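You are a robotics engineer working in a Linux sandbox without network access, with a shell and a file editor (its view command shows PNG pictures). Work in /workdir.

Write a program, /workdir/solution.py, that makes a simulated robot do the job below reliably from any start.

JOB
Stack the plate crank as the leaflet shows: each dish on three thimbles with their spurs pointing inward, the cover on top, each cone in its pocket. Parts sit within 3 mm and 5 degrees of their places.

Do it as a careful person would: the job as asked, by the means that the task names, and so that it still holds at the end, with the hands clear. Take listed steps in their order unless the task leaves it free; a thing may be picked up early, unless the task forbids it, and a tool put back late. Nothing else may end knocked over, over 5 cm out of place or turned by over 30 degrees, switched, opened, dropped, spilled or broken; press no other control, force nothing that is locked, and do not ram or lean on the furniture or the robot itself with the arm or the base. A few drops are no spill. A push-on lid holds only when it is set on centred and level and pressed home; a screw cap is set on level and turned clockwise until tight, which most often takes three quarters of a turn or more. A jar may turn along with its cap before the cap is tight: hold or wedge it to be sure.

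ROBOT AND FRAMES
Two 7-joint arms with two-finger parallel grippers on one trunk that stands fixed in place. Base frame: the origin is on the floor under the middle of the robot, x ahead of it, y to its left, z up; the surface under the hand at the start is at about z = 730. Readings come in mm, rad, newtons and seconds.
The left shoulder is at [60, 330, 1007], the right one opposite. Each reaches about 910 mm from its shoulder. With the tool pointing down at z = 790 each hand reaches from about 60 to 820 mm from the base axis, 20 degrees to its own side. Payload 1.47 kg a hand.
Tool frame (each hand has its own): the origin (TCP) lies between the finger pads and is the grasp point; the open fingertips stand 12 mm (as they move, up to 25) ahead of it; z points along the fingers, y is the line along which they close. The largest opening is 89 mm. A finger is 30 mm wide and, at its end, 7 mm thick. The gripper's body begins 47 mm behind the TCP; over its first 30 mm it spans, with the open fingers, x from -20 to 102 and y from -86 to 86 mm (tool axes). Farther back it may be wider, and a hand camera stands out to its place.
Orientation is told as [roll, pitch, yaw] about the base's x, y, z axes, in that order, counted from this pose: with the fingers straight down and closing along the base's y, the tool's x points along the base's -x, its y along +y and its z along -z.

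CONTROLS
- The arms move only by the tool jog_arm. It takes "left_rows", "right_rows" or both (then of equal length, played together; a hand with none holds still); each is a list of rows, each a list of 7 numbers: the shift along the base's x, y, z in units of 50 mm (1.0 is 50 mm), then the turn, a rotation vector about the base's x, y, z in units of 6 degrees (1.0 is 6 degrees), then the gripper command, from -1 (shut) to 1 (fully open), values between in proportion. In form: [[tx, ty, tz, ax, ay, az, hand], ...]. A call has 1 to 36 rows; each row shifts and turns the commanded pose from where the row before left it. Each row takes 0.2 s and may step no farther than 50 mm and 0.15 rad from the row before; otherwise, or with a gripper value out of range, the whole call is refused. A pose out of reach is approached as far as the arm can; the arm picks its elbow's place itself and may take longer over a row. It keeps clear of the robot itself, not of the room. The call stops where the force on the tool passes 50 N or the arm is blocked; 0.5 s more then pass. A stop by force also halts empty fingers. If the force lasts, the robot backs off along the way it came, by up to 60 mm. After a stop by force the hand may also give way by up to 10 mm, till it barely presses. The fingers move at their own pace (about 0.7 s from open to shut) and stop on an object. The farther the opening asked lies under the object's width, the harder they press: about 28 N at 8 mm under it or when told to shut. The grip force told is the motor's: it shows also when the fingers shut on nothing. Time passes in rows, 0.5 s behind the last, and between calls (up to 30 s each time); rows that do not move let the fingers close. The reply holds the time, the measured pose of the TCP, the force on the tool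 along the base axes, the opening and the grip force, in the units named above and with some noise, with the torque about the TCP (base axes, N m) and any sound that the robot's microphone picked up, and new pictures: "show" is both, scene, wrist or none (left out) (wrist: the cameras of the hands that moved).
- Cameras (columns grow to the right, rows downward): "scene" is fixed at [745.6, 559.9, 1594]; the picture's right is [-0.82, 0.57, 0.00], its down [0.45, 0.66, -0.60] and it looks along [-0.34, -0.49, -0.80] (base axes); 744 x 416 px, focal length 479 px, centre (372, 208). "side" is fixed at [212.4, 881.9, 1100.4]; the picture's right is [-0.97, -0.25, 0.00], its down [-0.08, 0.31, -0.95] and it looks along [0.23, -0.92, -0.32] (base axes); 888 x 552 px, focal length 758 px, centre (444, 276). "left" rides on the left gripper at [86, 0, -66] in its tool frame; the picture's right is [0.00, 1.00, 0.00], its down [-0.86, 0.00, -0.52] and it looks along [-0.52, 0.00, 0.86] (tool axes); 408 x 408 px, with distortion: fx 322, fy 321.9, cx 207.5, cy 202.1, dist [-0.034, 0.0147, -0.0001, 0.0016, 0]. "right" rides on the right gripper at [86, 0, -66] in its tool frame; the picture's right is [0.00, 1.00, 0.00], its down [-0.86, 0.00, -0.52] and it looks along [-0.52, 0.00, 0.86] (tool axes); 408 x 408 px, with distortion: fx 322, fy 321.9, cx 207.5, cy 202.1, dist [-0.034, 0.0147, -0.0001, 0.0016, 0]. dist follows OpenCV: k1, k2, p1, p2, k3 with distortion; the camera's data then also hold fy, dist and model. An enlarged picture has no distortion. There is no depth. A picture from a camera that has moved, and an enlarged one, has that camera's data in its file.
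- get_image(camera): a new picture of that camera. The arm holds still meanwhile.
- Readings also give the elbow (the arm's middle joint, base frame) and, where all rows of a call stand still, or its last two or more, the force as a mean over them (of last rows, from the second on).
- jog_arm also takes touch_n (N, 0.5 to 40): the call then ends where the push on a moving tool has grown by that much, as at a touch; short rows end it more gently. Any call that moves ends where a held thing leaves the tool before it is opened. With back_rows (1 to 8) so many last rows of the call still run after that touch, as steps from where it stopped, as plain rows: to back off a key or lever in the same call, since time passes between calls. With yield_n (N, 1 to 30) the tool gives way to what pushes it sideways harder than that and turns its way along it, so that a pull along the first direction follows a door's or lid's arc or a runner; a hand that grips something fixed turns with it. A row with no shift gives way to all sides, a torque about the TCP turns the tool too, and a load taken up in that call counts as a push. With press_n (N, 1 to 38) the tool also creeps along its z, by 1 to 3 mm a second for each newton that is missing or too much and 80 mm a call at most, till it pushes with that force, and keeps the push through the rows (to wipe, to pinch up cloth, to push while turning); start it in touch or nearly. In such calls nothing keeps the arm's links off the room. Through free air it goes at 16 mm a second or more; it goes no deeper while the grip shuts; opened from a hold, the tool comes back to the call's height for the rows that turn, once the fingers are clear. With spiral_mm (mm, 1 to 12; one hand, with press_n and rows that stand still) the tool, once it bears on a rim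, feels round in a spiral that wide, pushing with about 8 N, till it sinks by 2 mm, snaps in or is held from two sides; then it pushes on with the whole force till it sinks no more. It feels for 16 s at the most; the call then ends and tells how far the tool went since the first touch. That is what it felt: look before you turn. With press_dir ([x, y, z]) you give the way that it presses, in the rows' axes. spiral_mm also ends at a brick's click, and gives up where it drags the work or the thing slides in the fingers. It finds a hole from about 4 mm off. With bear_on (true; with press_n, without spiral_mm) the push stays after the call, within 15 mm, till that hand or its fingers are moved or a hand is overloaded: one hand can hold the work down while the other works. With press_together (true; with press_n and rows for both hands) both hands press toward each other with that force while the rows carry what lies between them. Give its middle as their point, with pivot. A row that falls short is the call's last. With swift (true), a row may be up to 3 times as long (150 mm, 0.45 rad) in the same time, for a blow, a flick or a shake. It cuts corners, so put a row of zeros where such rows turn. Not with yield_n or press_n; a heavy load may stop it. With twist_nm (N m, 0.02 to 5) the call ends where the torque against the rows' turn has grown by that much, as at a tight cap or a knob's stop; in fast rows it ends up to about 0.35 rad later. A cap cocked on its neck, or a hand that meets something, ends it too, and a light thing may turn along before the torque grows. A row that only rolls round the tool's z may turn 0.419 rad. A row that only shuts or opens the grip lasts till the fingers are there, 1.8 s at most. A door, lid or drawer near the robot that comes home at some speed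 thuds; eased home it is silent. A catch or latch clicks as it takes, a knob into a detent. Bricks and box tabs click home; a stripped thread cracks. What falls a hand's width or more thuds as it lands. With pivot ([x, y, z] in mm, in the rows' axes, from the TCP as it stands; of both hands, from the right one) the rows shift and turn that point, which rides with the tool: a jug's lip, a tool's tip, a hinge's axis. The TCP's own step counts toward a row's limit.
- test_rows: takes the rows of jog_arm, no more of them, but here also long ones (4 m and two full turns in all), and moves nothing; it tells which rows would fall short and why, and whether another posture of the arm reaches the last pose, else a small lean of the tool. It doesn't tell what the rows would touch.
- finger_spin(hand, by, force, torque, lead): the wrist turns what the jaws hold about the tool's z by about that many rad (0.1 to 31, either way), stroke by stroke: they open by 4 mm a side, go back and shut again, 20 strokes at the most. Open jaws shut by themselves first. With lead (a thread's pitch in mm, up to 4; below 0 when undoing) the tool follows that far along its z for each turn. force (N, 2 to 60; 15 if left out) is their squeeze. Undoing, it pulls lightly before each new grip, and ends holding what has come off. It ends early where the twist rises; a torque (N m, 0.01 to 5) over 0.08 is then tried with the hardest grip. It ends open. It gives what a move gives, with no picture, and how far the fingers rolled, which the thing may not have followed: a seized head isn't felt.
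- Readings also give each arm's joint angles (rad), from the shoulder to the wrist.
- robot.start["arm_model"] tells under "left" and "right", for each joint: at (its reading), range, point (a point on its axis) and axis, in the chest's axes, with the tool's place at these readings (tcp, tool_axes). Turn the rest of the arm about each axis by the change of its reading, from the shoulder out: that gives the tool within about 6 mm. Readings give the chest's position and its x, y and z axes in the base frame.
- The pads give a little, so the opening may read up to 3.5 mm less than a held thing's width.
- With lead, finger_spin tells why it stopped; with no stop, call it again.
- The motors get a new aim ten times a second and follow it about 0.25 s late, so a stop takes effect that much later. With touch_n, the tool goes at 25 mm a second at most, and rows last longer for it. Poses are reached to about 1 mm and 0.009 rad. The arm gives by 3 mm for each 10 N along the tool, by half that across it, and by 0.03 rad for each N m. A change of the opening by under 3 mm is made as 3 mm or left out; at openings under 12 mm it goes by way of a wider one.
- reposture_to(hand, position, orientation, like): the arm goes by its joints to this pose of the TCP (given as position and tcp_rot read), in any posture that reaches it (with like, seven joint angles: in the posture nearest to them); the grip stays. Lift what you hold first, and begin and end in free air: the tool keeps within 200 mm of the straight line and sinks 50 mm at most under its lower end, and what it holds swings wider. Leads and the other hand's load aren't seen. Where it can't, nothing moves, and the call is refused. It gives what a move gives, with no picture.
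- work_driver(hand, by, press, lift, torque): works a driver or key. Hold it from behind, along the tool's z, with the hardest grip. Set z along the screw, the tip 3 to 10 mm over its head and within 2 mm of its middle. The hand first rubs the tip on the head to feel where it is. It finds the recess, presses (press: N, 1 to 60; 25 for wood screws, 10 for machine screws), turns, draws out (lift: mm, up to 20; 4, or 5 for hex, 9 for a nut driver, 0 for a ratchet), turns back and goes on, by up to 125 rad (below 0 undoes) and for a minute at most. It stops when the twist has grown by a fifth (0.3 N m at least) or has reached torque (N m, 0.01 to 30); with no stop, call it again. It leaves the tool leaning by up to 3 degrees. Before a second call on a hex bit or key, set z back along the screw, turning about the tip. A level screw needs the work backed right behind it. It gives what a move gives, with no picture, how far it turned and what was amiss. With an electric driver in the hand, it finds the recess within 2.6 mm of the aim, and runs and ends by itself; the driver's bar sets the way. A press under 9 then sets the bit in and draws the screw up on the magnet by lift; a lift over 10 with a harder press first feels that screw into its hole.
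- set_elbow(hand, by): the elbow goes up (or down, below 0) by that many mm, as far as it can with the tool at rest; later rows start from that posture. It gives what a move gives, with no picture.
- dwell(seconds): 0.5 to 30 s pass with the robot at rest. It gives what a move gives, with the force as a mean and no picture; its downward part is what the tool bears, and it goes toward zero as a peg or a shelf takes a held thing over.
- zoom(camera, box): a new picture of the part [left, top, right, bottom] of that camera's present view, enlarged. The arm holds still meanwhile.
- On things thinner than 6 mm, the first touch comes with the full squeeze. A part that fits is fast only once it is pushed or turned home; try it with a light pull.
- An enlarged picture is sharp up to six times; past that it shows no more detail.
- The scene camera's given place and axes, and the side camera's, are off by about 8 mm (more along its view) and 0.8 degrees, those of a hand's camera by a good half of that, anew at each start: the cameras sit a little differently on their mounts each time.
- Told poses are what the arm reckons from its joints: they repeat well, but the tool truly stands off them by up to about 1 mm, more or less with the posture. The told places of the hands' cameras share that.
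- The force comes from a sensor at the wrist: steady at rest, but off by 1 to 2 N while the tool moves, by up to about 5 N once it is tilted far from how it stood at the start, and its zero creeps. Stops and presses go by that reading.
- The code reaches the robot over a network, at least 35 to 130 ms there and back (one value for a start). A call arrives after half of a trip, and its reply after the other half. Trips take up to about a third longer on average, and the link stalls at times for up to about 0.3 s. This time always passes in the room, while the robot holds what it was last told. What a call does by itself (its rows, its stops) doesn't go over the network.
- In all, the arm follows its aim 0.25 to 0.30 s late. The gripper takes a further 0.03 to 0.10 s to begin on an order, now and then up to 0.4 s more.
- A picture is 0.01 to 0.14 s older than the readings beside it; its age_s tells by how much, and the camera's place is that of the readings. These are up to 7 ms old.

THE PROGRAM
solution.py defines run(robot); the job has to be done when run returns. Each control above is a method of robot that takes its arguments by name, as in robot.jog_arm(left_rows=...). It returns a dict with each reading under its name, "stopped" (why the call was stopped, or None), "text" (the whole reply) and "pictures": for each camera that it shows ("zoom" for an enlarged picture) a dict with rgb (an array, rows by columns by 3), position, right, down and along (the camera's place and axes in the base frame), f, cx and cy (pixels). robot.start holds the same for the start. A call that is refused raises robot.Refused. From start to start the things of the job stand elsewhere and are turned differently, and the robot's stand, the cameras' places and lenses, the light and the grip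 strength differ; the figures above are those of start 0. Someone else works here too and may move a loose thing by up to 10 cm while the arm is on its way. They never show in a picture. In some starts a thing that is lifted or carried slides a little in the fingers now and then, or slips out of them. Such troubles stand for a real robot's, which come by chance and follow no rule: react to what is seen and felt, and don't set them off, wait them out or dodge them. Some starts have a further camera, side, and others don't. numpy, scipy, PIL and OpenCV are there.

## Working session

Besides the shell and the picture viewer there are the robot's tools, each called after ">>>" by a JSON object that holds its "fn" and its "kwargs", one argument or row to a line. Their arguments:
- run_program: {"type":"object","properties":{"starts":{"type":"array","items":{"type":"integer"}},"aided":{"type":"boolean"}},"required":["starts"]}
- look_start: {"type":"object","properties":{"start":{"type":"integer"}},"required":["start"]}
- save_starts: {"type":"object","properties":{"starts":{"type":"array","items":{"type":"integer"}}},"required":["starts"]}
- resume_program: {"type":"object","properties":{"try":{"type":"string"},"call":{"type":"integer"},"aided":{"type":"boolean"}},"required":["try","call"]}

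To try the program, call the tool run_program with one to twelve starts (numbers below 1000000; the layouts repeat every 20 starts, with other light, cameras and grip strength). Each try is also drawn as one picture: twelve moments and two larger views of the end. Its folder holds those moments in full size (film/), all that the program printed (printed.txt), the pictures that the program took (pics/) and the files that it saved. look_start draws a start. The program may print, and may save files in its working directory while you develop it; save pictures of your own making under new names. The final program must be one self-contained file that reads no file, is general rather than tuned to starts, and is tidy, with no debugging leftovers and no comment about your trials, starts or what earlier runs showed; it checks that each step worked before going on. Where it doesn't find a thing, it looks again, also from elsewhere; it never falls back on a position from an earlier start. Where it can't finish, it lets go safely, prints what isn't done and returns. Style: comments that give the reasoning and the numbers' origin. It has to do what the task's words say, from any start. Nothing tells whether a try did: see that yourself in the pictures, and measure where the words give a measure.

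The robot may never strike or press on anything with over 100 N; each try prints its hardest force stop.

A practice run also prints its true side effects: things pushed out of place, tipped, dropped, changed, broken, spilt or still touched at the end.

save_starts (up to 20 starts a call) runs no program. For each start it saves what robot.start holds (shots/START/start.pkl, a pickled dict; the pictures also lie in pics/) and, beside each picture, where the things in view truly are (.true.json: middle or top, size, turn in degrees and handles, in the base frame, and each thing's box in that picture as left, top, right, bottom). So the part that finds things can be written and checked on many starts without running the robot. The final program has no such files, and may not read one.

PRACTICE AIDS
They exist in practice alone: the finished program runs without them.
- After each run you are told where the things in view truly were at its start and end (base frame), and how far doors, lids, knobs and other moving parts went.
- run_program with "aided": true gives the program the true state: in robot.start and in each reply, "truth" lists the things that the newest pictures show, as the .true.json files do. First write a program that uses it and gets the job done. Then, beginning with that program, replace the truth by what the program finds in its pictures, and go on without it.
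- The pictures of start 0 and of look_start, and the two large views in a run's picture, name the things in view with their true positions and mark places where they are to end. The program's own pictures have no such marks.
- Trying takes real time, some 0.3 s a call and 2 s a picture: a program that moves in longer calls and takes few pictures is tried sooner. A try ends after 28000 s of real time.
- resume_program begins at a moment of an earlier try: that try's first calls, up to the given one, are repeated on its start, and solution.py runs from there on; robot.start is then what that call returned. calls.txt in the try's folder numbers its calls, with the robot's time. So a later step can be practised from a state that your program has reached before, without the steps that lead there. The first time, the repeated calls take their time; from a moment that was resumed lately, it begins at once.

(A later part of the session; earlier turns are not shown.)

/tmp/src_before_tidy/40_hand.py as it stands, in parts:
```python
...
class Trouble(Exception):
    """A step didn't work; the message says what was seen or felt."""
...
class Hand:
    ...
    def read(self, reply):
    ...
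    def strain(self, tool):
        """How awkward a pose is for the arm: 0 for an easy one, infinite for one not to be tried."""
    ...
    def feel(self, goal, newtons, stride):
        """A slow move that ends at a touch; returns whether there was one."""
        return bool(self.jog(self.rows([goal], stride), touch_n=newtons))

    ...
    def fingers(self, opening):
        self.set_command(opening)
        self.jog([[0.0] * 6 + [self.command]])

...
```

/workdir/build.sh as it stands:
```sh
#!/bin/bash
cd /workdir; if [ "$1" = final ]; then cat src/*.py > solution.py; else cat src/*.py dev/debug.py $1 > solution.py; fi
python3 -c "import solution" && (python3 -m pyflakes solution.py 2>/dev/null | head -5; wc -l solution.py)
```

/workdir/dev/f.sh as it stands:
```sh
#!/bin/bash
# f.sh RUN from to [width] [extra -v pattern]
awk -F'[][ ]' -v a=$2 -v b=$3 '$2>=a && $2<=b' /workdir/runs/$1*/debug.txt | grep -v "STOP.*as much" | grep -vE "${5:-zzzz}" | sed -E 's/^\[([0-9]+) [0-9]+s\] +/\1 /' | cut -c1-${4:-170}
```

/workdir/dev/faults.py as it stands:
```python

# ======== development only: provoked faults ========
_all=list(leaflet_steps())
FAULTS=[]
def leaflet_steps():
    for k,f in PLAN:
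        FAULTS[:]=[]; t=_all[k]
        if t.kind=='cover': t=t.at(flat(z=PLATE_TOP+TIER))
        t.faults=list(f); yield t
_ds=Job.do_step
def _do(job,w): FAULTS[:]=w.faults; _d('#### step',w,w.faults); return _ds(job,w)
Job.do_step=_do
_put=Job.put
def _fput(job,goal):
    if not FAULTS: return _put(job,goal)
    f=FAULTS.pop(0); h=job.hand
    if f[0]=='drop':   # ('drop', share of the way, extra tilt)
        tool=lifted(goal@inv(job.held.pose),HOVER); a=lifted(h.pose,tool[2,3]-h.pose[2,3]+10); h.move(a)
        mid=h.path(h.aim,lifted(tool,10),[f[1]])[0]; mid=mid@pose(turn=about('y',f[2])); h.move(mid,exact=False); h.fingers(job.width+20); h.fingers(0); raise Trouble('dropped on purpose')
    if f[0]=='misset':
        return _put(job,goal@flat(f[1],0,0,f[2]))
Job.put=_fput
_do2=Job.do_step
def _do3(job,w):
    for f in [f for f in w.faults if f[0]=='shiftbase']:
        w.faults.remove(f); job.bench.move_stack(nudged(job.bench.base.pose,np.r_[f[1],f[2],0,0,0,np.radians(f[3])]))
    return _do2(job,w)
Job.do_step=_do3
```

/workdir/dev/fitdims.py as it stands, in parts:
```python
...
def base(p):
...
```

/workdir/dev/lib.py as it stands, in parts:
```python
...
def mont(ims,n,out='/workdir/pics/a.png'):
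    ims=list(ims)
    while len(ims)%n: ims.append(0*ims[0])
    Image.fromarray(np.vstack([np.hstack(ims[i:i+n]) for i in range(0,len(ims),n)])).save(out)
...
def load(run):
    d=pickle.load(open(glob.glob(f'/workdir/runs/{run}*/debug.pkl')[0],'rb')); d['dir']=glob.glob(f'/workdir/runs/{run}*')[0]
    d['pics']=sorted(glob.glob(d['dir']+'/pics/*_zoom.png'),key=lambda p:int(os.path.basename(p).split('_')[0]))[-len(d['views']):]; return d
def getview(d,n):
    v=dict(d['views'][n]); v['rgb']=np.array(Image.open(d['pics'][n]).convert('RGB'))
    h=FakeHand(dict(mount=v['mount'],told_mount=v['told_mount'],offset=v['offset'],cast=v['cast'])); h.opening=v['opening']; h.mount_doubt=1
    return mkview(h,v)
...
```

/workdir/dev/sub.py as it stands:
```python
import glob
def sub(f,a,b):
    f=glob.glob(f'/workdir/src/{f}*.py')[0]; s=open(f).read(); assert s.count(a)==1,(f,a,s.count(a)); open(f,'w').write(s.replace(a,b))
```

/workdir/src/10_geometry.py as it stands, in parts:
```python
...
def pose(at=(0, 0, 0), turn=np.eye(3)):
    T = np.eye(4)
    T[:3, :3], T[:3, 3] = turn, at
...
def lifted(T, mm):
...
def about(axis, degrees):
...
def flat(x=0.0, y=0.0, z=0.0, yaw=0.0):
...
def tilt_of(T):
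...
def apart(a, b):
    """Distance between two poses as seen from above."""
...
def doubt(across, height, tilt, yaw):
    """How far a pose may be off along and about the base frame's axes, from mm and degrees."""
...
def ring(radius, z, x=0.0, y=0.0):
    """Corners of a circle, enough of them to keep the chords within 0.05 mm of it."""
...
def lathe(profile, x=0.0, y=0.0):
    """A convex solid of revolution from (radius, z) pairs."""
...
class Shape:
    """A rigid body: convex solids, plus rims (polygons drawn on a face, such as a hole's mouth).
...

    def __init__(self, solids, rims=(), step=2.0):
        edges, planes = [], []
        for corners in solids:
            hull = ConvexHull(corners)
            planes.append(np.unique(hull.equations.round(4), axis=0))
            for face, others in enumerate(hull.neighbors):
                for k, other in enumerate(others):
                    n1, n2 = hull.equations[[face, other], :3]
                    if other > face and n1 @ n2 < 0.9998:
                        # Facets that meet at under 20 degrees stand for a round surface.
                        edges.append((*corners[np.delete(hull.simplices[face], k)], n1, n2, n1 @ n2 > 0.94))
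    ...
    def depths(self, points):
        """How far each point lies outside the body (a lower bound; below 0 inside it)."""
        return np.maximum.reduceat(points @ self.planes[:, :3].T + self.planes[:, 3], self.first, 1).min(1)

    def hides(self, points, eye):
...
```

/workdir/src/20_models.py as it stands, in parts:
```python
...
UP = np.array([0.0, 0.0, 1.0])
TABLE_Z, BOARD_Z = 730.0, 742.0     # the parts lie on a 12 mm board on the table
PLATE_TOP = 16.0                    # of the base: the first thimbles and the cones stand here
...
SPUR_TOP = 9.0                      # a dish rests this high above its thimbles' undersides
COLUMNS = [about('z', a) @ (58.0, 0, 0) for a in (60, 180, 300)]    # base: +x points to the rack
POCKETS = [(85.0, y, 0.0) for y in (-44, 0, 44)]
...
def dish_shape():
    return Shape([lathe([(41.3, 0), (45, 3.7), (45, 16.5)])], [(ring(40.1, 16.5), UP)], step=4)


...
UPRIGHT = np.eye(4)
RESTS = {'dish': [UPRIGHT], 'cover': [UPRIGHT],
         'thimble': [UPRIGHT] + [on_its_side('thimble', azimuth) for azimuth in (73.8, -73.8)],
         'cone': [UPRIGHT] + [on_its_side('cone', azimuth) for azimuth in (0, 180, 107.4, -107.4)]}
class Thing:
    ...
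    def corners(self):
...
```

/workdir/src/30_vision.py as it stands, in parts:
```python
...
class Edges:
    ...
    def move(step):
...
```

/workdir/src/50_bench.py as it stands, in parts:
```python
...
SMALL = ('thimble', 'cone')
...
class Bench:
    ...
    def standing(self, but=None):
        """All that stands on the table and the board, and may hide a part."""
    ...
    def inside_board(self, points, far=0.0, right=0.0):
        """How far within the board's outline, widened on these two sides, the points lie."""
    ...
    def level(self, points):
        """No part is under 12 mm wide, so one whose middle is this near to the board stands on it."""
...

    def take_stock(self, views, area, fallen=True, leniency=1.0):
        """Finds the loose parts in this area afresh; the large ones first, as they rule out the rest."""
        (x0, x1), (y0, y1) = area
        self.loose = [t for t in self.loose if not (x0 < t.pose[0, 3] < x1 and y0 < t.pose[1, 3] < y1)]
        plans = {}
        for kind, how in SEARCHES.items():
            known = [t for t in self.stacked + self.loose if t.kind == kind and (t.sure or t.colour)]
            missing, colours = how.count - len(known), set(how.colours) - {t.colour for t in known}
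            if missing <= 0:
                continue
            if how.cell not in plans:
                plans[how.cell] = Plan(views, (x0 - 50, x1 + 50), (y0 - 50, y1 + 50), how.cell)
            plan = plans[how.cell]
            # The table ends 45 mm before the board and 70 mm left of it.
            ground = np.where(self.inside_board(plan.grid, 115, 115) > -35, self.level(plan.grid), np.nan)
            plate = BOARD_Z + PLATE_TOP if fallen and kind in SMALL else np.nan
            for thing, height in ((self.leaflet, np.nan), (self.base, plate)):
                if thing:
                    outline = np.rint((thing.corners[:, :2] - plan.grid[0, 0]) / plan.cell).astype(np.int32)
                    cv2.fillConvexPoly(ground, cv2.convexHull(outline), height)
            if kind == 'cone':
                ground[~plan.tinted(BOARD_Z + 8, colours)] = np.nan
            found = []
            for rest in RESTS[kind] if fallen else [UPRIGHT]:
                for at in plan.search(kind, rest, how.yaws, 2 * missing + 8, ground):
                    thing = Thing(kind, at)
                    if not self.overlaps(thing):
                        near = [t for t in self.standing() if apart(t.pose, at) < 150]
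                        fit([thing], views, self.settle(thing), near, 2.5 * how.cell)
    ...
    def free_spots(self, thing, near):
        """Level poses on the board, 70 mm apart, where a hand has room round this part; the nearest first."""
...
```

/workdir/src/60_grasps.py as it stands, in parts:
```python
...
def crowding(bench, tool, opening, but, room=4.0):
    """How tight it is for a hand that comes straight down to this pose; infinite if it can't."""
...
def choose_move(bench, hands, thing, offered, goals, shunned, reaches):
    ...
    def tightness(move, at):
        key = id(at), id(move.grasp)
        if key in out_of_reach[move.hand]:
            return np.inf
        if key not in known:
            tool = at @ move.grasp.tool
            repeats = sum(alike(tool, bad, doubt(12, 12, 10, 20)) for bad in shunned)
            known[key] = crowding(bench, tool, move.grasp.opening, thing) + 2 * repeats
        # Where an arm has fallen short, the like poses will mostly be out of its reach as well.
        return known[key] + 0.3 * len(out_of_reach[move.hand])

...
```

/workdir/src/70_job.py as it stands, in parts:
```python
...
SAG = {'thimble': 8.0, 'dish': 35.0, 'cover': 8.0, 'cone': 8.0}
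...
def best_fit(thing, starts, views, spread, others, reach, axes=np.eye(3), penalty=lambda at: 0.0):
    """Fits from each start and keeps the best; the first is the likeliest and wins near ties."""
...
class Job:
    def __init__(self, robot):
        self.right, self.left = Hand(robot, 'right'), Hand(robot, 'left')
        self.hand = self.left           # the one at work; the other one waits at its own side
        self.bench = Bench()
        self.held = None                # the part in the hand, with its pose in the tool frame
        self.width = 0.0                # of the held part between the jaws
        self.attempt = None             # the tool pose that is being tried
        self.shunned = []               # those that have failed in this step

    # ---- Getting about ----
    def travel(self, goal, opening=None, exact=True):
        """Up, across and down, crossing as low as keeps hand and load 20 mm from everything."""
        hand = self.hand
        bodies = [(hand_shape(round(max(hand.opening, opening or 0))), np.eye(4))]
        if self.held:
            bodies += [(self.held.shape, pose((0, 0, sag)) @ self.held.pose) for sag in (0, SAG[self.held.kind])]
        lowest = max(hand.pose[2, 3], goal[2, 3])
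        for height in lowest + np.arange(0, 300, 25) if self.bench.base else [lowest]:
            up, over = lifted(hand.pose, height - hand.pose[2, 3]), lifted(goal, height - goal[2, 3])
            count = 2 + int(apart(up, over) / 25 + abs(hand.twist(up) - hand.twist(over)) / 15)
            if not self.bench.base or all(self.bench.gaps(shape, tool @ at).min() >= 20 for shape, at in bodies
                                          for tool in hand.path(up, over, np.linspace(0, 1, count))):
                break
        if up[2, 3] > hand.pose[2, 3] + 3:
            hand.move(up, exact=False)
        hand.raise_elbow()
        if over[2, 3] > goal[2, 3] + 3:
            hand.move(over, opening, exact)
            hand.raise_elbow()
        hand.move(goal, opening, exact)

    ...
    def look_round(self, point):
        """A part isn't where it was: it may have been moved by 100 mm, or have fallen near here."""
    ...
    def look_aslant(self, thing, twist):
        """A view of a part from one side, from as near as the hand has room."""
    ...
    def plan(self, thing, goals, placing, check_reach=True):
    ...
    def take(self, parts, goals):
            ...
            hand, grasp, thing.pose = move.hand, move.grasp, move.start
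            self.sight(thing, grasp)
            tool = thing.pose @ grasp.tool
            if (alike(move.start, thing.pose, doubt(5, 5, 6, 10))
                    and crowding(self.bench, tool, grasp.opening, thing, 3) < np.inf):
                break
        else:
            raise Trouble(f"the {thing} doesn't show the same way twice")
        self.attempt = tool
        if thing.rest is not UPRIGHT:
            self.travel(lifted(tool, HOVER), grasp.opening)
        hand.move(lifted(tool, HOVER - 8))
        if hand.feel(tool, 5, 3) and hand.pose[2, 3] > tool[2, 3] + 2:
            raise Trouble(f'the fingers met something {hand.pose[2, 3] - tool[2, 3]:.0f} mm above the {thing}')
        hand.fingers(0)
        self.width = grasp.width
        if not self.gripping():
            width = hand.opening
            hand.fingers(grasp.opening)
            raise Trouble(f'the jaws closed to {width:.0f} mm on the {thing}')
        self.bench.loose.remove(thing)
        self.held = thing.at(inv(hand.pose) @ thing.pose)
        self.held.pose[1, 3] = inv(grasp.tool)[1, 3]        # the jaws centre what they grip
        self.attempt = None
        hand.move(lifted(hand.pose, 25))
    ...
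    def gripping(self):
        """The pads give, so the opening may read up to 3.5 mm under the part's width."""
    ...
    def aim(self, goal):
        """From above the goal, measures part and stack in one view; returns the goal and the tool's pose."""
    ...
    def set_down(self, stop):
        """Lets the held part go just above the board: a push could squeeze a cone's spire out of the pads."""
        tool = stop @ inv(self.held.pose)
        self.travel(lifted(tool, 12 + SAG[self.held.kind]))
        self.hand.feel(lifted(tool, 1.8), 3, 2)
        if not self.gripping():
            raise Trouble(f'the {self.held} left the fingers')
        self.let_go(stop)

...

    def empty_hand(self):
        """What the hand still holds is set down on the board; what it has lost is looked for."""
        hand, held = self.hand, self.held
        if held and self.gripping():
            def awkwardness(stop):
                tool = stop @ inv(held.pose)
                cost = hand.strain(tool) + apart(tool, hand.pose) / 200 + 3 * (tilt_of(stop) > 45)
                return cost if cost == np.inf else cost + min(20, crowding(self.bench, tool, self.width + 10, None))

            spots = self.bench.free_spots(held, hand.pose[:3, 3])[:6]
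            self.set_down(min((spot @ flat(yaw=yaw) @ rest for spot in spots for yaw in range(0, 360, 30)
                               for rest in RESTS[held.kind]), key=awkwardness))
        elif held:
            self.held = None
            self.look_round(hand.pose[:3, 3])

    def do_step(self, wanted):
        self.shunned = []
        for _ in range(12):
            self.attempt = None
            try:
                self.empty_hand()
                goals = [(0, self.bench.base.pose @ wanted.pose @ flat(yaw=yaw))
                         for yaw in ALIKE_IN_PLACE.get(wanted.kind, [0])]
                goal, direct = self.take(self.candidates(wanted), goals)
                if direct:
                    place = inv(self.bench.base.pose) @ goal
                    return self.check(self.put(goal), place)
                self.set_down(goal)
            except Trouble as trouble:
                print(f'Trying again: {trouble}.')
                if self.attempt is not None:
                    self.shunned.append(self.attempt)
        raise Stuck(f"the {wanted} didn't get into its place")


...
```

```bash
cd /workdir && python3 - <<'E'
exec(open('dev/sub.py').read())
sub('10','''    def __init__(self, solids, rims=(), step=2.0):
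        edges, planes = [], []
''','''    def __init__(self, solids, rims=(), step=2.0, hollow=None):
        self.hollow = hollow
        edges, planes = [], []
''')
sub('10','''        return np.maximum.reduceat(points @ self.planes[:, :3].T + self.planes[:, 3], self.first, 1).min(1)
''','''        outside = np.maximum.reduceat(points @ self.planes[:, :3].T + self.planes[:, 3], self.first, 1).min(1)
        return np.maximum(outside, -self.hollow.depths(points)) if self.hollow else outside
''')
sub('20','''    return Shape([lathe([(41.3, 0), (45, 3.7), (45, 16.5)])], [(ring(40.1, 16.5), UP)], step=4)
''','''    inside = Shape([lathe([(36, FLOORS['dish']), (40, 8.5), (40, 60)])], step=60)
    return Shape([lathe([(41.3, 0), (45, 3.7), (45, 16.5)])], [(ring(40.1, 16.5), UP)], step=4, hollow=inside)
''')
sub('20','COLUMNS = [',"FLOORS = {'base': PLATE_TOP, 'dish': 4.5}       # on which a small part may land\nCOLUMNS = [")
sub('50','''            # The table ends 45 mm before the board and 70 mm left of it.
            ground = np.where(self.inside_board(plan.grid, 115, 115) > -35, self.level(plan.grid), np.nan)
            plate = BOARD_Z + PLATE_TOP if fallen and kind in SMALL else np.nan
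            for thing, height in ((self.leaflet, np.nan), (self.base, plate)):
                if thing:
                    outline = np.rint((thing.corners[:, :2] - plan.grid[0, 0]) / plan.cell).astype(np.int32)
                    cv2.fillConvexPoly(ground, cv2.convexHull(outline), height)
''','''            ground = self.ground(plan, fallen and kind in SMALL)
''')
sub('50','''    def take_stock(''','''    def ground(self, plan, on_stack):
        """For each cell of the plan, the height on which a part would rest there; nan where none can."""
        # The table ends 45 mm before the board and 70 mm left of it, and goes on along the other sides.
        heights = np.where(self.inside_board(plan.grid, 115, 115) > -35, self.level(plan.grid), np.nan)
        for thing in filter(None, [self.leaflet] + [t for t in self.stack if t.kind in FLOORS]):
            outline = np.rint((thing.corners[:, :2] - plan.grid[0, 0]) / plan.cell).astype(np.int32)
            floor = thing.pose[2, 3] + FLOORS.get(thing.kind, np.nan) if on_stack else np.nan
            cv2.fillConvexPoly(heights, cv2.convexHull(outline), floor)
        return heights

    def take_stock(''')
sub('60',"thing) + 2 * repeats","thing) + 3 * repeats")
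sub('70','''        if hand.feel(tool, 5, 3) and hand.pose[2, 3] > tool[2, 3] + 2:
''','''        # A fallen part lies so low that the tips should all but touch the ground.
        if hand.feel(tool if upright else lifted(tool, -1), 5, 3) and hand.pose[2, 3] > tool[2, 3] + 2:
''')
sub('70','''        self.attempt = tool
        if thing.rest is not UPRIGHT:
''','''        self.attempt, upright = tool, thing.rest is UPRIGHT
        if not upright:
''')
sub('70','''    def empty_hand(self):
''','''    def look_for(self, lost):
        """Finds a part that has left the fingers. Above its place it mostly drops in, turned or cocked."""
        bench, point = self.bench, self.hand.pose[:3, 3]
        place = bench.base.pose @ self.wanted.pose
        if apart(place, self.hand.pose) < 80:
            thing = lost.at(place)
            views = [self.look_aslant(thing, twist) for twist in (-110, 110)]
            # A dish that is caught on a thimble's top lies 21 mm higher on that side.
            tips = [UPRIGHT] + [pose((0, 0, 10), about('y', 13))] * (lost.kind == 'dish')
            starts = [place @ flat(yaw=yaw) @ tip for tip in tips for yaw in range(0, 360, 20)]
            if best_fit(thing, starts, views, doubt(3, 3, 4, 8), bench.standing(), 6) > 0.42:
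                return bench.loose.append(thing)
        return self.look_round(point)

    def empty_hand(self):
''')
sub('70','''            self.held = None
            self.look_round(hand.pose[:3, 3])
''','''            self.held = None
            self.look_for(held)
''')
sub('70','''        self.shunned = []
        for _ in range(12):''','''        self.wanted, self.shunned = wanted, []
        for _ in range(12):''')
sub('70','''        self.held = None                # the part''','''        self.wanted = None              # the part that this step asks for, posed in the base's frame
        self.held = None                # the part''')
s=open('dev/faults.py').read()
s=s.replace("    if f[0]=='misset':","""    if f[0]=='slip':   # ('slip', height, dx): aim, then let go from there
        seat,tool=job.aim(goal); h.move(pose((f[2],0,0))@lifted(tool,f[1])); h.fingers(job.width+8); h.fingers(0); raise Trouble('slipped on purpose')
    if f[0]=='indish':
        at=job.bench.base.pose@flat(f[1],0,PLATE_TOP+SPUR_TOP+30); at[:3,:3]=goal[:3,:3]; job.travel(at@inv(job.held.pose)); h.fingers(job.width+8); h.move(lifted(h.pose,40)); h.fingers(0); raise Trouble('into the dish on purpose')
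    if f[0]=='misset':""")
open('dev/faults.py','w').write(s)
E
cat > /tmp/plan.py <<'E'
PLAN=[(0,[('slip',30,0)]),(1,[]),(2,[('slip',30,6)]),(3,[('slip',38,0)]),(4,[('indish',10)]),(5,[('slip',30,1)]),(6,[]),(7,[('slip',38,7)]),(17,[('slip',38,0)]),(18,[('slip',38,2)])]
E
./build.sh "dev/faults.py /tmp/plan.py"
```

```text
1655 solution.py
```

>>> {"fn": "run_program", "kwargs": {
  "starts": [0,3,7],
  "aided": true
}}

```text
start 0: the program ran to its end; ended at 1120 s after 625 calls; force stops 0; side effects: none; picture: runs/028_start0/film.png
truly, at the start (base frame, mm): crank base middle [467.0, -35.0, 754.0], turned -90.0 degrees; kiln thimble middle [376.0, -196.0, 761.0], turned 95.0 degrees; kiln thimble middle [453.0, -201.0, 761.0], turned 132.0 degrees; kiln thimble middle [541.0, -159.0, 761.0], turned 118.0 degrees; glazed dish middle [379.0, 321.0, 750.0], turned -54.0 degrees; kiln thimble middle [352.0, -288.0, 761.0], turned 169.0 degrees; kiln thimble middle [592.0, -228.0, 761.0], turned -114.0 degrees; kiln thimble middle [469.0, -285.0, 761.0], turned 169.0 degrees; glazed dish middle [515.0, 155.0, 750.0], turned -90.0 degrees; kiln thimble middle [589.0, -347.0, 761.0], turned 171.0 degrees; kiln thimble middle [674.0, -373.0, 761.0], turned -115.0 degrees; kiln thimble middle [654.0, -290.0, 761.0], turned 19.0 degrees; glazed dish middle [390.0, 155.0, 750.0], turned -90.0 degrees; kiln thimble middle [467.0, -356.0, 761.0], turned 71.0 degrees; kiln thimble middle [452.0, -415.0, 761.0], turned 115.0 degrees; kiln thimble middle [403.0, -295.0, 761.0], turned 171.0 degrees
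truly, at the end (base frame, mm): crank base middle [466.0, -35.0, 754.0], turned -90.0 degrees; kiln thimble middle [456.0, 8.0, 777.0], turned -148.0 degrees; kiln thimble middle [531.0, -35.0, 777.0], turned 89.0 degrees; kiln thimble middle [457.0, -77.0, 777.0], turned -33.0 degrees; glazed dish middle [481.0, -35.0, 775.0], turned -114.0 degrees; kiln thimble middle [352.0, -288.0, 761.0], turned 169.0 degrees; kiln thimble middle [456.0, -77.0, 807.0], turned -30.0 degrees; kiln thimble middle [531.0, -34.0, 807.0], turned 88.0 degrees; glazed dish middle [481.0, -34.0, 805.0], turned -146.0 degrees; kiln thimble middle [589.0, -347.0, 761.0], turned 171.0 degrees; kiln thimble middle [674.0, -373.0, 761.0], turned -115.0 degrees; kiln thimble middle [654.0, -290.0, 761.0], turned 19.0 degrees; glazed dish middle [390.0, 155.0, 750.0], turned -90.0 degrees; kiln thimble middle [467.0, -356.0, 761.0], turned 71.0 degrees; kiln thimble middle [452.0, -415.0, 761.0], turned 115.0 degrees; kiln thimble middle [456.0, 9.0, 807.0], turned -150.0 degrees
[87] Trying again: slipped on purpose.
[141] Trying again: slipped on purpose.
[214] Trying again: slipped on purpose.
[261] Trying again: into the dish on purpose.
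[306] Trying again: slipped on purpose.
[361] Trying again: slipped on purpose.
[396] Trying again: slipped on purpose.
[479] Trying again: the hands have no way to take the orange cone.
[521] Trying again: the orange cone isn't where it was seen.
[527] Trying again: the hands have no way to take the orange cone.
[622] Stopping: no orange cone can be found. Not done: orange cone, yellow cone

start 3: the program ran to its end; ended at 859 s after 498 calls; force stops 0; side effects: none; picture: runs/028_start3/film.png
truly, at the start (base frame, mm): crank base middle [454.0, -104.0, 754.0], turned -7.0 degrees; kiln thimble middle [355.0, -343.0, 761.0], turned 145.0 degrees; kiln thimble middle [374.0, -284.0, 761.0], turned 82.0 degrees; kiln thimble middle [597.0, -171.0, 761.0], turned -117.0 degrees; glazed dish middle [382.0, 233.0, 750.0], turned 90.0 degrees; kiln thimble middle [406.0, -359.0, 761.0], turned -7.0 degrees; kiln thimble middle [476.0, -363.0, 761.0], turned 12.0 degrees; kiln thimble middle [535.0, -302.0, 761.0], turned 143.0 degrees; glazed dish middle [524.0, 59.0, 750.0], turned -91.0 degrees; kiln thimble middle [374.0, -436.0, 761.0], turned 116.0 degrees; kiln thimble middle [506.0, -439.0, 761.0], turned 172.0 degrees; kiln thimble middle [627.0, -540.0, 761.0], turned 152.0 degrees; glazed dish middle [399.0, 62.0, 750.0], turned -91.0 degrees; kiln thimble middle [556.0, -435.0, 761.0], turned 161.0 degrees; kiln thimble middle [662.0, -460.0, 761.0], turned -104.0 degrees; kiln thimble middle [340.0, -515.0, 761.0], turned 163.0 degrees
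truly, at the end (base frame, mm): crank base middle [454.0, -104.0, 754.0], turned -7.0 degrees; kiln thimble middle [429.0, -134.0, 766.0], turned -128.0 degrees; kiln thimble middle [463.0, -41.0, 777.0], turned 177.0 degrees; kiln thimble middle [495.0, -119.0, 777.0], turned 52.0 degrees; glazed dish middle [458.0, -89.0, 776.0], turned 20.0 degrees; kiln thimble middle [410.0, -110.0, 777.0], turned -69.0 degrees; kiln thimble middle [476.0, -363.0, 761.0], turned 12.0 degrees; kiln thimble middle [535.0, -302.0, 761.0], turned 143.0 degrees; glazed dish middle [458.0, -89.0, 805.0], turned 71.0 degrees; kiln thimble middle [463.0, -40.0, 807.0], turned 178.0 degrees; kiln thimble middle [495.0, -120.0, 807.0], turned 52.0 degrees; kiln thimble middle [627.0, -540.0, 761.0], turned 152.0 degrees; glazed dish middle [399.0, 62.0, 750.0], turned -91.0 degrees; kiln thimble middle [411.0, -110.0, 807.0], turned -69.0 degrees; kiln thimble middle [662.0, -460.0, 761.0], turned -104.0 degrees; kiln thimble middle [340.0, -515.0, 761.0], turned 163.0 degrees
[92] Trying again: slipped on purpose.
[146] Trying again: slipped on purpose.
[194] Trying again: slipped on purpose.
[228] Trying again: into the dish on purpose.
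[275] Trying again: slipped on purpose.
[330] Trying again: slipped on purpose.
[354] Trying again: the green dish sits 3.9 mm and 2.6 degrees off its place (edges matched: 86%).
[384] Trying again: slipped on purpose.
[495] Stopping: no orange cone can be found. Not done: orange cone, yellow cone

start 7: the program ran to its end; ended at 751 s after 455 calls; force stops 0; side effects: none; picture: runs/028_start7/film.png
truly, at the start (base frame, mm): crank base middle [542.0, -58.0, 754.0], turned -176.0 degrees; kiln thimble middle [403.0, -33.0, 761.0], turned 156.0 degrees; kiln thimble middle [359.0, -205.0, 761.0], turned 56.0 degrees; kiln thimble middle [426.0, -235.0, 761.0], turned 15.0 degrees; glazed dish middle [390.0, 235.0, 750.0], turned -90.0 degrees; kiln thimble middle [354.0, -97.0, 761.0], turned 4.0 degrees; kiln thimble middle [515.0, -243.0, 761.0], turned 91.0 degrees; kiln thimble middle [401.0, -143.0, 761.0], turned 173.0 degrees; glazed dish middle [515.0, 105.0, 750.0], turned -90.0 degrees; kiln thimble middle [381.0, -377.0, 761.0], turned 162.0 degrees; kiln thimble middle [491.0, -492.0, 761.0], turned 162.0 degrees; kiln thimble middle [654.0, -387.0, 761.0], turned 95.0 degrees; glazed dish middle [390.0, 105.0, 750.0], turned -90.0 degrees; kiln thimble middle [404.0, -481.0, 761.0], turned 178.0 degrees; kiln thimble middle [514.0, -346.0, 761.0], turned 18.0 degrees; kiln thimble middle [559.0, -433.0, 761.0], turned -160.0 degrees
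truly, at the end (base frame, mm): crank base middle [542.0, -58.0, 754.0], turned -176.0 degrees; kiln thimble middle [501.0, -53.0, 778.0], turned -113.0 degrees; kiln thimble middle [585.0, -45.0, 808.0], turned 125.0 degrees; kiln thimble middle [541.0, -94.0, 790.0], turned -21.0 degrees; glazed dish middle [544.0, -74.0, 775.0], turned 19.0 degrees; kiln thimble middle [584.0, -45.0, 777.0], turned 126.0 degrees; kiln thimble middle [444.0, -105.0, 751.0], turned -164.0 degrees; kiln thimble middle [548.0, -122.0, 777.0], turned -1.0 degrees; glazed dish middle [555.0, -65.0, 803.0], turned -156.0 degrees; kiln thimble middle [381.0, -377.0, 761.0], turned 162.0 degrees; kiln thimble middle [491.0, -492.0, 761.0], turned 162.0 degrees; kiln thimble middle [654.0, -387.0, 761.0], turned 95.0 degrees; glazed dish middle [390.0, 105.0, 750.0], turned -90.0 degrees; kiln thimble middle [404.0, -481.0, 761.0], turned 178.0 degrees; kiln thimble middle [514.0, -346.0, 761.0], turned 18.0 degrees; kiln thimble middle [559.0, -433.0, 761.0], turned -160.0 degrees
[87] Trying again: slipped on purpose.
[144] Trying again: slipped on purpose.
[215] Trying again: slipped on purpose.
[251] Trying again: into the dish on purpose.
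[293] Trying again: slipped on purpose.
[347] Trying again: slipped on purpose.
[452] Stopping: no green dish can be found. Not done: green dish, orange cone, yellow cone
```

```bash
cd /workdir && for s in 0 3 7; do echo "== $s"; grep -E "####|stock|!!|look_for|STOP" runs/028_start$s/debug.txt | sed -E 's/(blue|pink|white) dish \[[^]]*\],? ?//g; s/(yellow|purple) cone \[[^]]*\]( t[0-9]+)?,? ?//g; s/cover \[[^]]*\]( t[0-9]+)?,? ?//; s/thimble \[[^]]*74[0-3]\.\],? ?//g; s/ +/ /g' | grep -v "on purpose" | cut -c1-190 | head -32; done
```

```text
== 0
[23 40s] STOP stopped in row 10 (right hand): the force on the tool changed by as much as was asked; the commanded pose now lies on the row's line, as far along as the tool got [([482.6, -32
[57 95s] STOP stopped in row 9 (left hand): the force on the tool changed by as much as was asked; the commanded pose now lies on the row's line, as far along as the tool got [([480.3, -34.7
[70 113s] stock 10s green dish [515. 156. 742.], orange cone [ 545. -370. 743.], 
[70 113s] #### step thimble [('slip', 30, 0)]
[92 164s] look_for v21 thimble q0.70 (452.5,-85.2,757.7) y64.4 t0.1 d(0.5,-0.4,-0.3|-0.1,0.0,4.2) n18
[104 183s] STOP stopped in row 12 (right hand): the force on the tool changed by as much as was asked; the commanded pose now lies on the row's line, as far along as the tool got [([452.9, -
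[107 185s] #### step thimble []
[122 208s] STOP stopped in row 12 (right hand): the force on the tool changed by as much as was asked; the commanded pose now lies on the row's line, as far along as the tool got [([539.6, -
[125 210s] #### step thimble [('slip', 30, 6)]
[146 247s] look_for v31 thimble q0.16 (458.0,17.4,756.1) y-58.4 t4.3 d(6.4,1.7,-1.9|-2.1,3.7,1.4) n18
[154 258s] stock 1s orange cone [ 545. -370. 743.], green dish [515. 155. 742.], thimble [470. 18. 770.] t90
[195 335s] STOP stopped in row 12 (left hand): the force on the tool changed by as much as was asked; the commanded pose now lies on the row's line, as far along as the tool got [([451.8, 15
[198 337s] #### step 
[220 372s] look_for v43 blue dish q0.91 (483.7,-29.7,766.9) y-179.4 t1.2 d(2.9,4.8,-0.1|1.1,-0.5,0.4) n36
[235 393s] #### step thimble [('indish', 10)]
[267 444s] look_for v50 thimble q0.20 (451.5,-84.7,786.8) y10.0 t7.2 d(-0.5,0.2,-1.2|0.7,7.4,-50.3) n18
[275 455s] stock 2s orange cone [ 545. -370. 743.], green dish [515. 155. 742.], thimble [470. -34. 772.]
[288 474s] STOP stopped in row 12 (right hand): the force on the tool changed by as much as was asked; the commanded pose now lies on the row's line, as far along as the tool got [([459.7, -
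[291 476s] #### step thimble [('slip', 30, 1)]
[312 507s] look_for v60 thimble q0.62 (539.8,-35.3,788.3) y-179.7 t0.7 d(1.0,-1.0,0.3|-0.6,0.3,0.1) n18
[324 524s] STOP stopped in row 12 (right hand): the force on the tool changed by as much as was asked; the commanded pose now lies on the row's line, as far along as the tool got [([539.1, -
[327 526s] #### step thimble []
[342 550s] STOP stopped in row 12 (right hand): the force on the tool changed by as much as was asked; the commanded pose now lies on the row's line, as far along as the tool got [([452.0, 1
[345 553s] #### step green dish [('slip', 38, 7)]
[366 588s] look_for v70 green dish q0.82 (477.3,-34.2,795.4) y179.7 t1.8 d(-3.6,0.3,-1.6|0.2,1.8,-0.5) n36
[381 614s] #### step orange cone [('slip', 38, 0)]
[404 657s] look_for v77 orange cone q0.29 (402.5,9.0,760.0) y-64.8 t6.2 d(6.8,-0.3,2.0|3.7,6.4,114.9) n18
[412 668s] stock 1s 
[438 699s] stock 33s 
[470 768s] stock 30s orange cone [385. 6. 766.] t91, 
[479 807s] stock 1s 
[479 807s] !! Trying again: the hands have no way to take the orange cone.
== 3
[26 45s] STOP stopped in row 9 (right hand): the force on the tool changed by as much as was asked; the commanded pose now lies on the row's line, as far along as the tool got [([454.8, -89.
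[59 97s] STOP stopped in row 10 (left hand): the force on the tool changed by as much as was asked; the commanded pose now lies on the row's line, as far along as the tool got [([456.7, -89.
[74 117s] stock 10s green dish [525. 59. 741.], orange cone [ 434. -420. 743.], 
[74 117s] #### step thimble [('slip', 30, 0)]
[98 170s] look_for v21 thimble q0.67 (501.2,-124.2,759.0) y144.3 t0.2 d(-0.4,1.0,1.0|0.2,-0.0,2.2) n18
[111 188s] STOP stopped in row 12 (right hand): the force on the tool changed by as much as was asked; the commanded pose now lies on the row's line, as far along as the tool got [([502.3, -
[114 190s] #### step thimble []
[128 213s] STOP stopped in row 12 (right hand): the force on the tool changed by as much as was asked; the commanded pose now lies on the row's line, as far along as the tool got [([462.8, -
[131 216s] #### step thimble [('slip', 30, 6)]
[151 251s] look_for v31 thimble q0.18 (397.4,-111.0,760.7) y13.5 t5.4 d(-4.7,0.3,2.7|-2.7,4.7,-8.4) n18
[159 263s] stock 2s green dish [525. 59. 741.], orange cone [ 434. -420. 743.], thimble [ 415. -120. 769.] t89
[175 294s] STOP stopped in row 12 (right hand): the force on the tool changed by as much as was asked; the commanded pose now lies on the row's line, as far along as the tool got [([396.8, -
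[178 296s] #### step 
[199 331s] look_for v41 blue dish q0.81 (452.7,-86.3,767.8) y-97.1 t1.4 d(-3.2,3.3,0.8|-0.6,1.2,0.9) n36
[214 352s] #### step thimble [('indish', 10)]
[233 400s] look_for v47 thimble q0.18 (501.5,-123.2,789.2) y97.3 t5.1 d(-0.1,2.0,1.2|3.5,3.9,-44.6) n18
[241 410s] stock 2s green dish [525. 59. 741.], orange cone [ 434. -420. 743.], thimble [ 458. -100. 772.]
[255 433s] STOP stopped in row 12 (right hand): the force on the tool changed by as much as was asked; the commanded pose now lies on the row's line, as far along as the tool got [([501.7, -
[258 435s] #### step thimble [('slip', 30, 1)]
[280 468s] look_for v58 thimble q0.61 (463.2,-31.6,789.0) y-96.6 t0.1 d(1.0,-0.1,1.0|0.0,-0.1,0.6) n18
[292 488s] STOP stopped in row 12 (right hand): the force on the tool changed by as much as was asked; the commanded pose now lies on the row's line, as far along as the tool got [([463.7, -
[295 490s] #### step thimble []
[309 514s] STOP stopped in row 12 (right hand): the force on the tool changed by as much as was asked; the commanded pose now lies on the row's line, as far along as the tool got [([402.8, -
[312 516s] #### step green dish [('slip', 38, 7)]
[335 547s] look_for v69 green dish q0.72 (462.2,-96.5,803.6) y125.5 t20.8 d(4.4,-6.5,6.6|8.7,-25.0,-133.6) n36
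[354 578s] !! Trying again: the green dish sits 3.9 mm and 2.6 degrees off its place (edges matched: 86%).
[370 606s] #### step orange cone [('slip', 38, 0)]
[392 640s] look_for v80 orange cone q0.29 (395.3,-173.9,754.7) y-91.1 t8.2 d(-5.0,-5.7,-3.3|-6.9,4.3,6.5) n18
[400 651s] stock 2s 
[429 687s] stock 32s t90
[462 757s] stock 29s thimble [675. 313. 753.] t90
[495 825s] stock 29s t90
== 7
[22 40s] STOP stopped in row 11 (right hand): the force on the tool changed by as much as was asked; the commanded pose now lies on the row's line, as far along as the tool got [([546.6, -78
[58 94s] STOP stopped in row 11 (left hand): the force on the tool changed by as much as was asked; the commanded pose now lies on the row's line, as far along as the tool got [([543.0, -73.
[73 114s] stock 11s green dish [515. 104. 742.], orange cone [ 580. -354. 743.], 
[73 114s] #### step thimble [('slip', 30, 0)]
[92 158s] look_for v21 thimble q0.75 (490.0,-48.5,757.4) y-25.6 t0.0 d(-1.0,-0.6,-0.6|0.0,-0.0,0.4) n18
[104 178s] STOP stopped in row 12 (left hand): the force on the tool changed by as much as was asked; the commanded pose now lies on the row's line, as far along as the tool got [([491.0, -4
[107 180s] #### step thimble []
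[121 203s] STOP stopped in row 12 (left hand): the force on the tool changed by as much as was asked; the commanded pose now lies on the row's line, as far along as the tool got [([548.7, -1
[124 205s] #### step thimble [('slip', 30, 6)]
[149 243s] look_for v31 thimble q0.14 (597.3,-38.3,758.4) y57.8 t2.9 d(6.0,2.7,0.4|1.3,-3.8,-156.0) n18
[157 254s] stock 1s orange cone [ 580. -354. 743.], green dish [516. 105. 741.], thimble [ 640. -112. 753.] t90
[196 329s] STOP stopped in row 12 (right hand): the force on the tool changed by as much as was asked; the commanded pose now lies on the row's line, as far along as the tool got [([591.5, -
[199 331s] #### step 
[220 363s] look_for v43 blue dish q0.91 (544.1,-70.2,766.7) y94.1 t0.5 d(1.0,3.1,-0.3|0.2,-0.5,0.2) n36
[237 390s] #### step thimble [('indish', 10)]
[256 423s] look_for v49 thimble q0.22 (491.1,-48.5,786.5) y-78.6 t8.0 d(0.1,-0.7,-1.5|8.1,1.3,-52.6) n18
[263 433s] stock 1s orange cone [ 580. -354. 743.], green dish [516. 105. 741.], thimble [543. -62. 772.]
[276 452s] STOP stopped in row 12 (right hand): the force on the tool changed by as much as was asked; the commanded pose now lies on the row's line, as far along as the tool got [([492.4, -
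[279 454s] #### step thimble [('slip', 30, 1)]
[298 484s] look_for v59 thimble q0.68 (547.6,-131.4,788.4) y93.7 t0.1 d(0.5,-0.2,0.4|-0.1,-0.1,-0.3) n18
[311 504s] STOP stopped in row 12 (right hand): the force on the tool changed by as much as was asked; the commanded pose now lies on the row's line, as far along as the tool got [([547.4, -
[314 506s] #### step thimble []
[328 526s] STOP stopped in row 12 (right hand): the force on the tool changed by as much as was asked; the commanded pose now lies on the row's line, as far along as the tool got [([591.0, -
[331 529s] #### step green dish [('slip', 38, 7)]
[352 560s] look_for v69 green dish q0.31 (546.7,-68.0,800.9) y-142.8 t12.8 d(3.6,5.4,3.9|-2.2,-15.5,123.1) n36
[359 570s] stock 0s orange cone [ 580. -354. 743.], 
[387 600s] stock 25s orange cone [ 580. -354. 743.], thimble [448. -84. 753.] t90
[419 663s] stock 23s orange cone [ 579. -354. 743.], thimble [447. -83. 753.] t90, 
[452 723s] stock 25s orange cone [ 580. -353. 742.], 
[452 723s] !! Stopping: no green dish can be found. Not done: green dish, orange cone, yellow cone
```

```bash
cd /workdir && python3 - <<'E'
import sys; sys.argv=['x']
exec(open('/workdir/dev/lib.py').read())
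ims=[]
for run,ns in (('028_start0',(77,78)),('028_start3',(80,81)),('028_start7',(69,70))):
    d=load(run)
    for n in ns: ims.append(cv2.resize(getview(d,n).rgb,(400,400),interpolation=cv2.INTER_AREA))
mont([ims[i] for i in (0,2,4,1,3,5)],3)
E
```

```text
(no output)
```

View /workdir/pics/a.png

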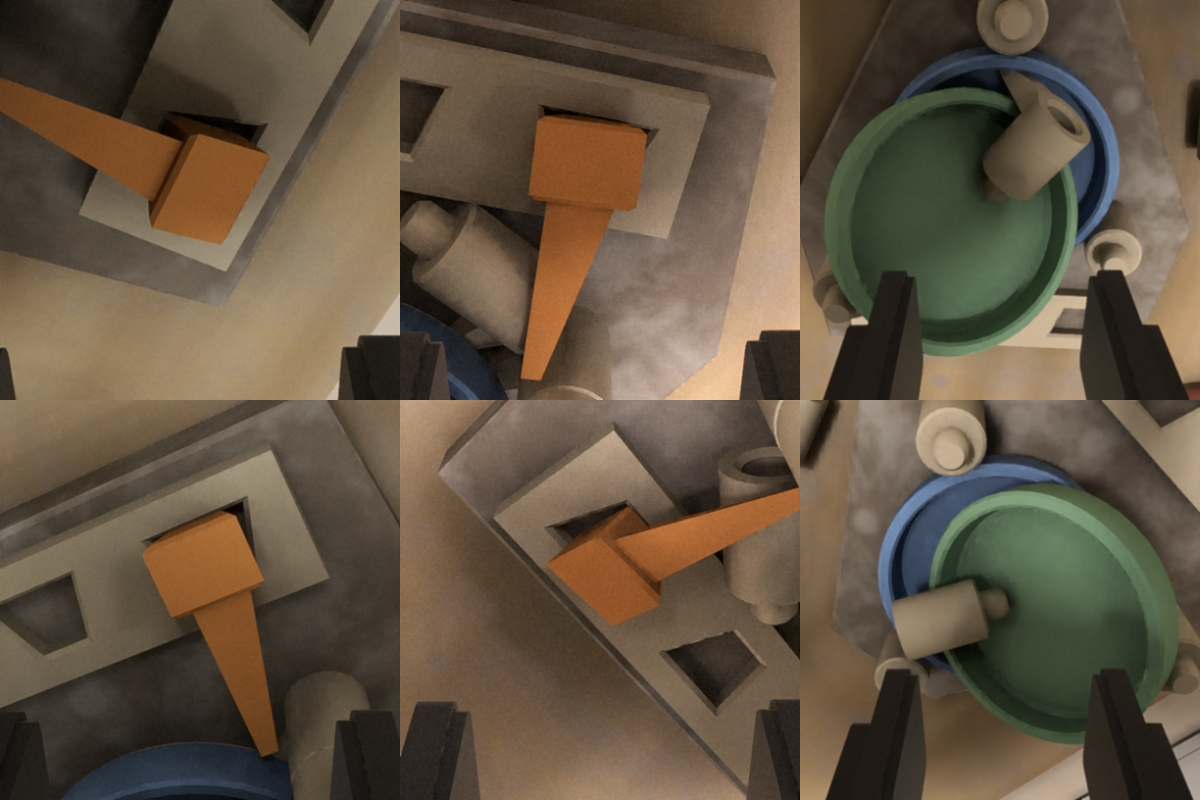

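```bash
cd /workdir && dev/f.sh 028_start0 394 398 120; dev/f.sh 028_start3 382 386 120; python3 - <<'E'
exec(open('dev/sub.py').read())
s=open('src/70_job.py').read()
a=s.index('    def empty_hand('); b=s.index('    def do_step(')
s=s[:a]+'''    def empty_hand(self):
        """What the hand still holds is set down on the board; what it has lost is looked for."""
        hand, held = self.hand, self.held
        if held and hand.opening < 2:
            self.held = None
            hand.fingers(self.width + 10)
            self.look_for(held)
        elif held:
            if not self.gripping():
                # It has slid till the jaws caught its peg or spire, which ends 45 mm above the grip.
                self.width, self.sag = hand.opening + 1, 45.0

            def awkwardness(stop):
                tool = stop @ inv(held.pose)
                cost = hand.strain(tool) + apart(tool, hand.pose) / 200 + 3 * (tilt_of(stop) > 45)
                return cost if cost == np.inf else cost + min(20, crowding(self.bench, tool, self.width + 10, None))

            spots = self.bench.free_spots(held, hand.pose[:3, 3])[:6]
            self.set_down(min((spot @ flat(yaw=yaw) @ rest for spot in spots for yaw in range(0, 360, 30)
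                               for rest in RESTS[held.kind]), key=awkwardness))

'''+s[b:]
open('src/70_job.py','w').write(s)
sub('70','for sag in (0, SAG[self.held.kind])]','for sag in (0, self.sag)]')
sub('70','12 + SAG[self.held.kind]','12 + self.sag')
sub('70','        self.width = grasp.width\n','        self.width, self.sag = grasp.width, SAG[thing.kind]\n')
sub('70','''        self.attempt = None             # the tool''','''        self.sag = 0.0                  # how much lower than believed it may hang
        self.attempt = None             # the tool''')
s=open('dev/faults.py').read()
s=s.replace("    if f[0]=='indish':","""    if f[0]=='catch':   # ('catch', height): let it stand on the board, grip it higher up, and lift
        h.move(lifted(h.pose,-24)); h.fingers(job.width+8); h.move(lifted(h.pose,f[1])); h.fingers(0); h.move(lifted(h.pose,30)); raise Trouble('caught on purpose')
    if f[0]=='indish':""")
open('dev/faults.py','w').write(s)
E
cat > /tmp/plan.py <<'E'
PLAN=[(0,[('catch',20)]),(17,[('slip',38,0)]),(18,[('slip',25,0),('catch',25)]),(19,[('drop',.3,25),('slip',44,1)])]
E
./build.sh "dev/faults.py /tmp/plan.py"
```

```text
395 fingers 29 30.0 [ 0.1  0.3 -0.2]
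396 fingers 0 0.0 [ 0.   0.3 -0.1]
396 !! Trying again: slipped on purpose.
383 fingers 29 29.6 [-0.2  0.  -0.5]
384 fingers 0 0.0 [-0.6  0.  -0.5]
384 !! Trying again: slipped on purpose.
1663 solution.py
```

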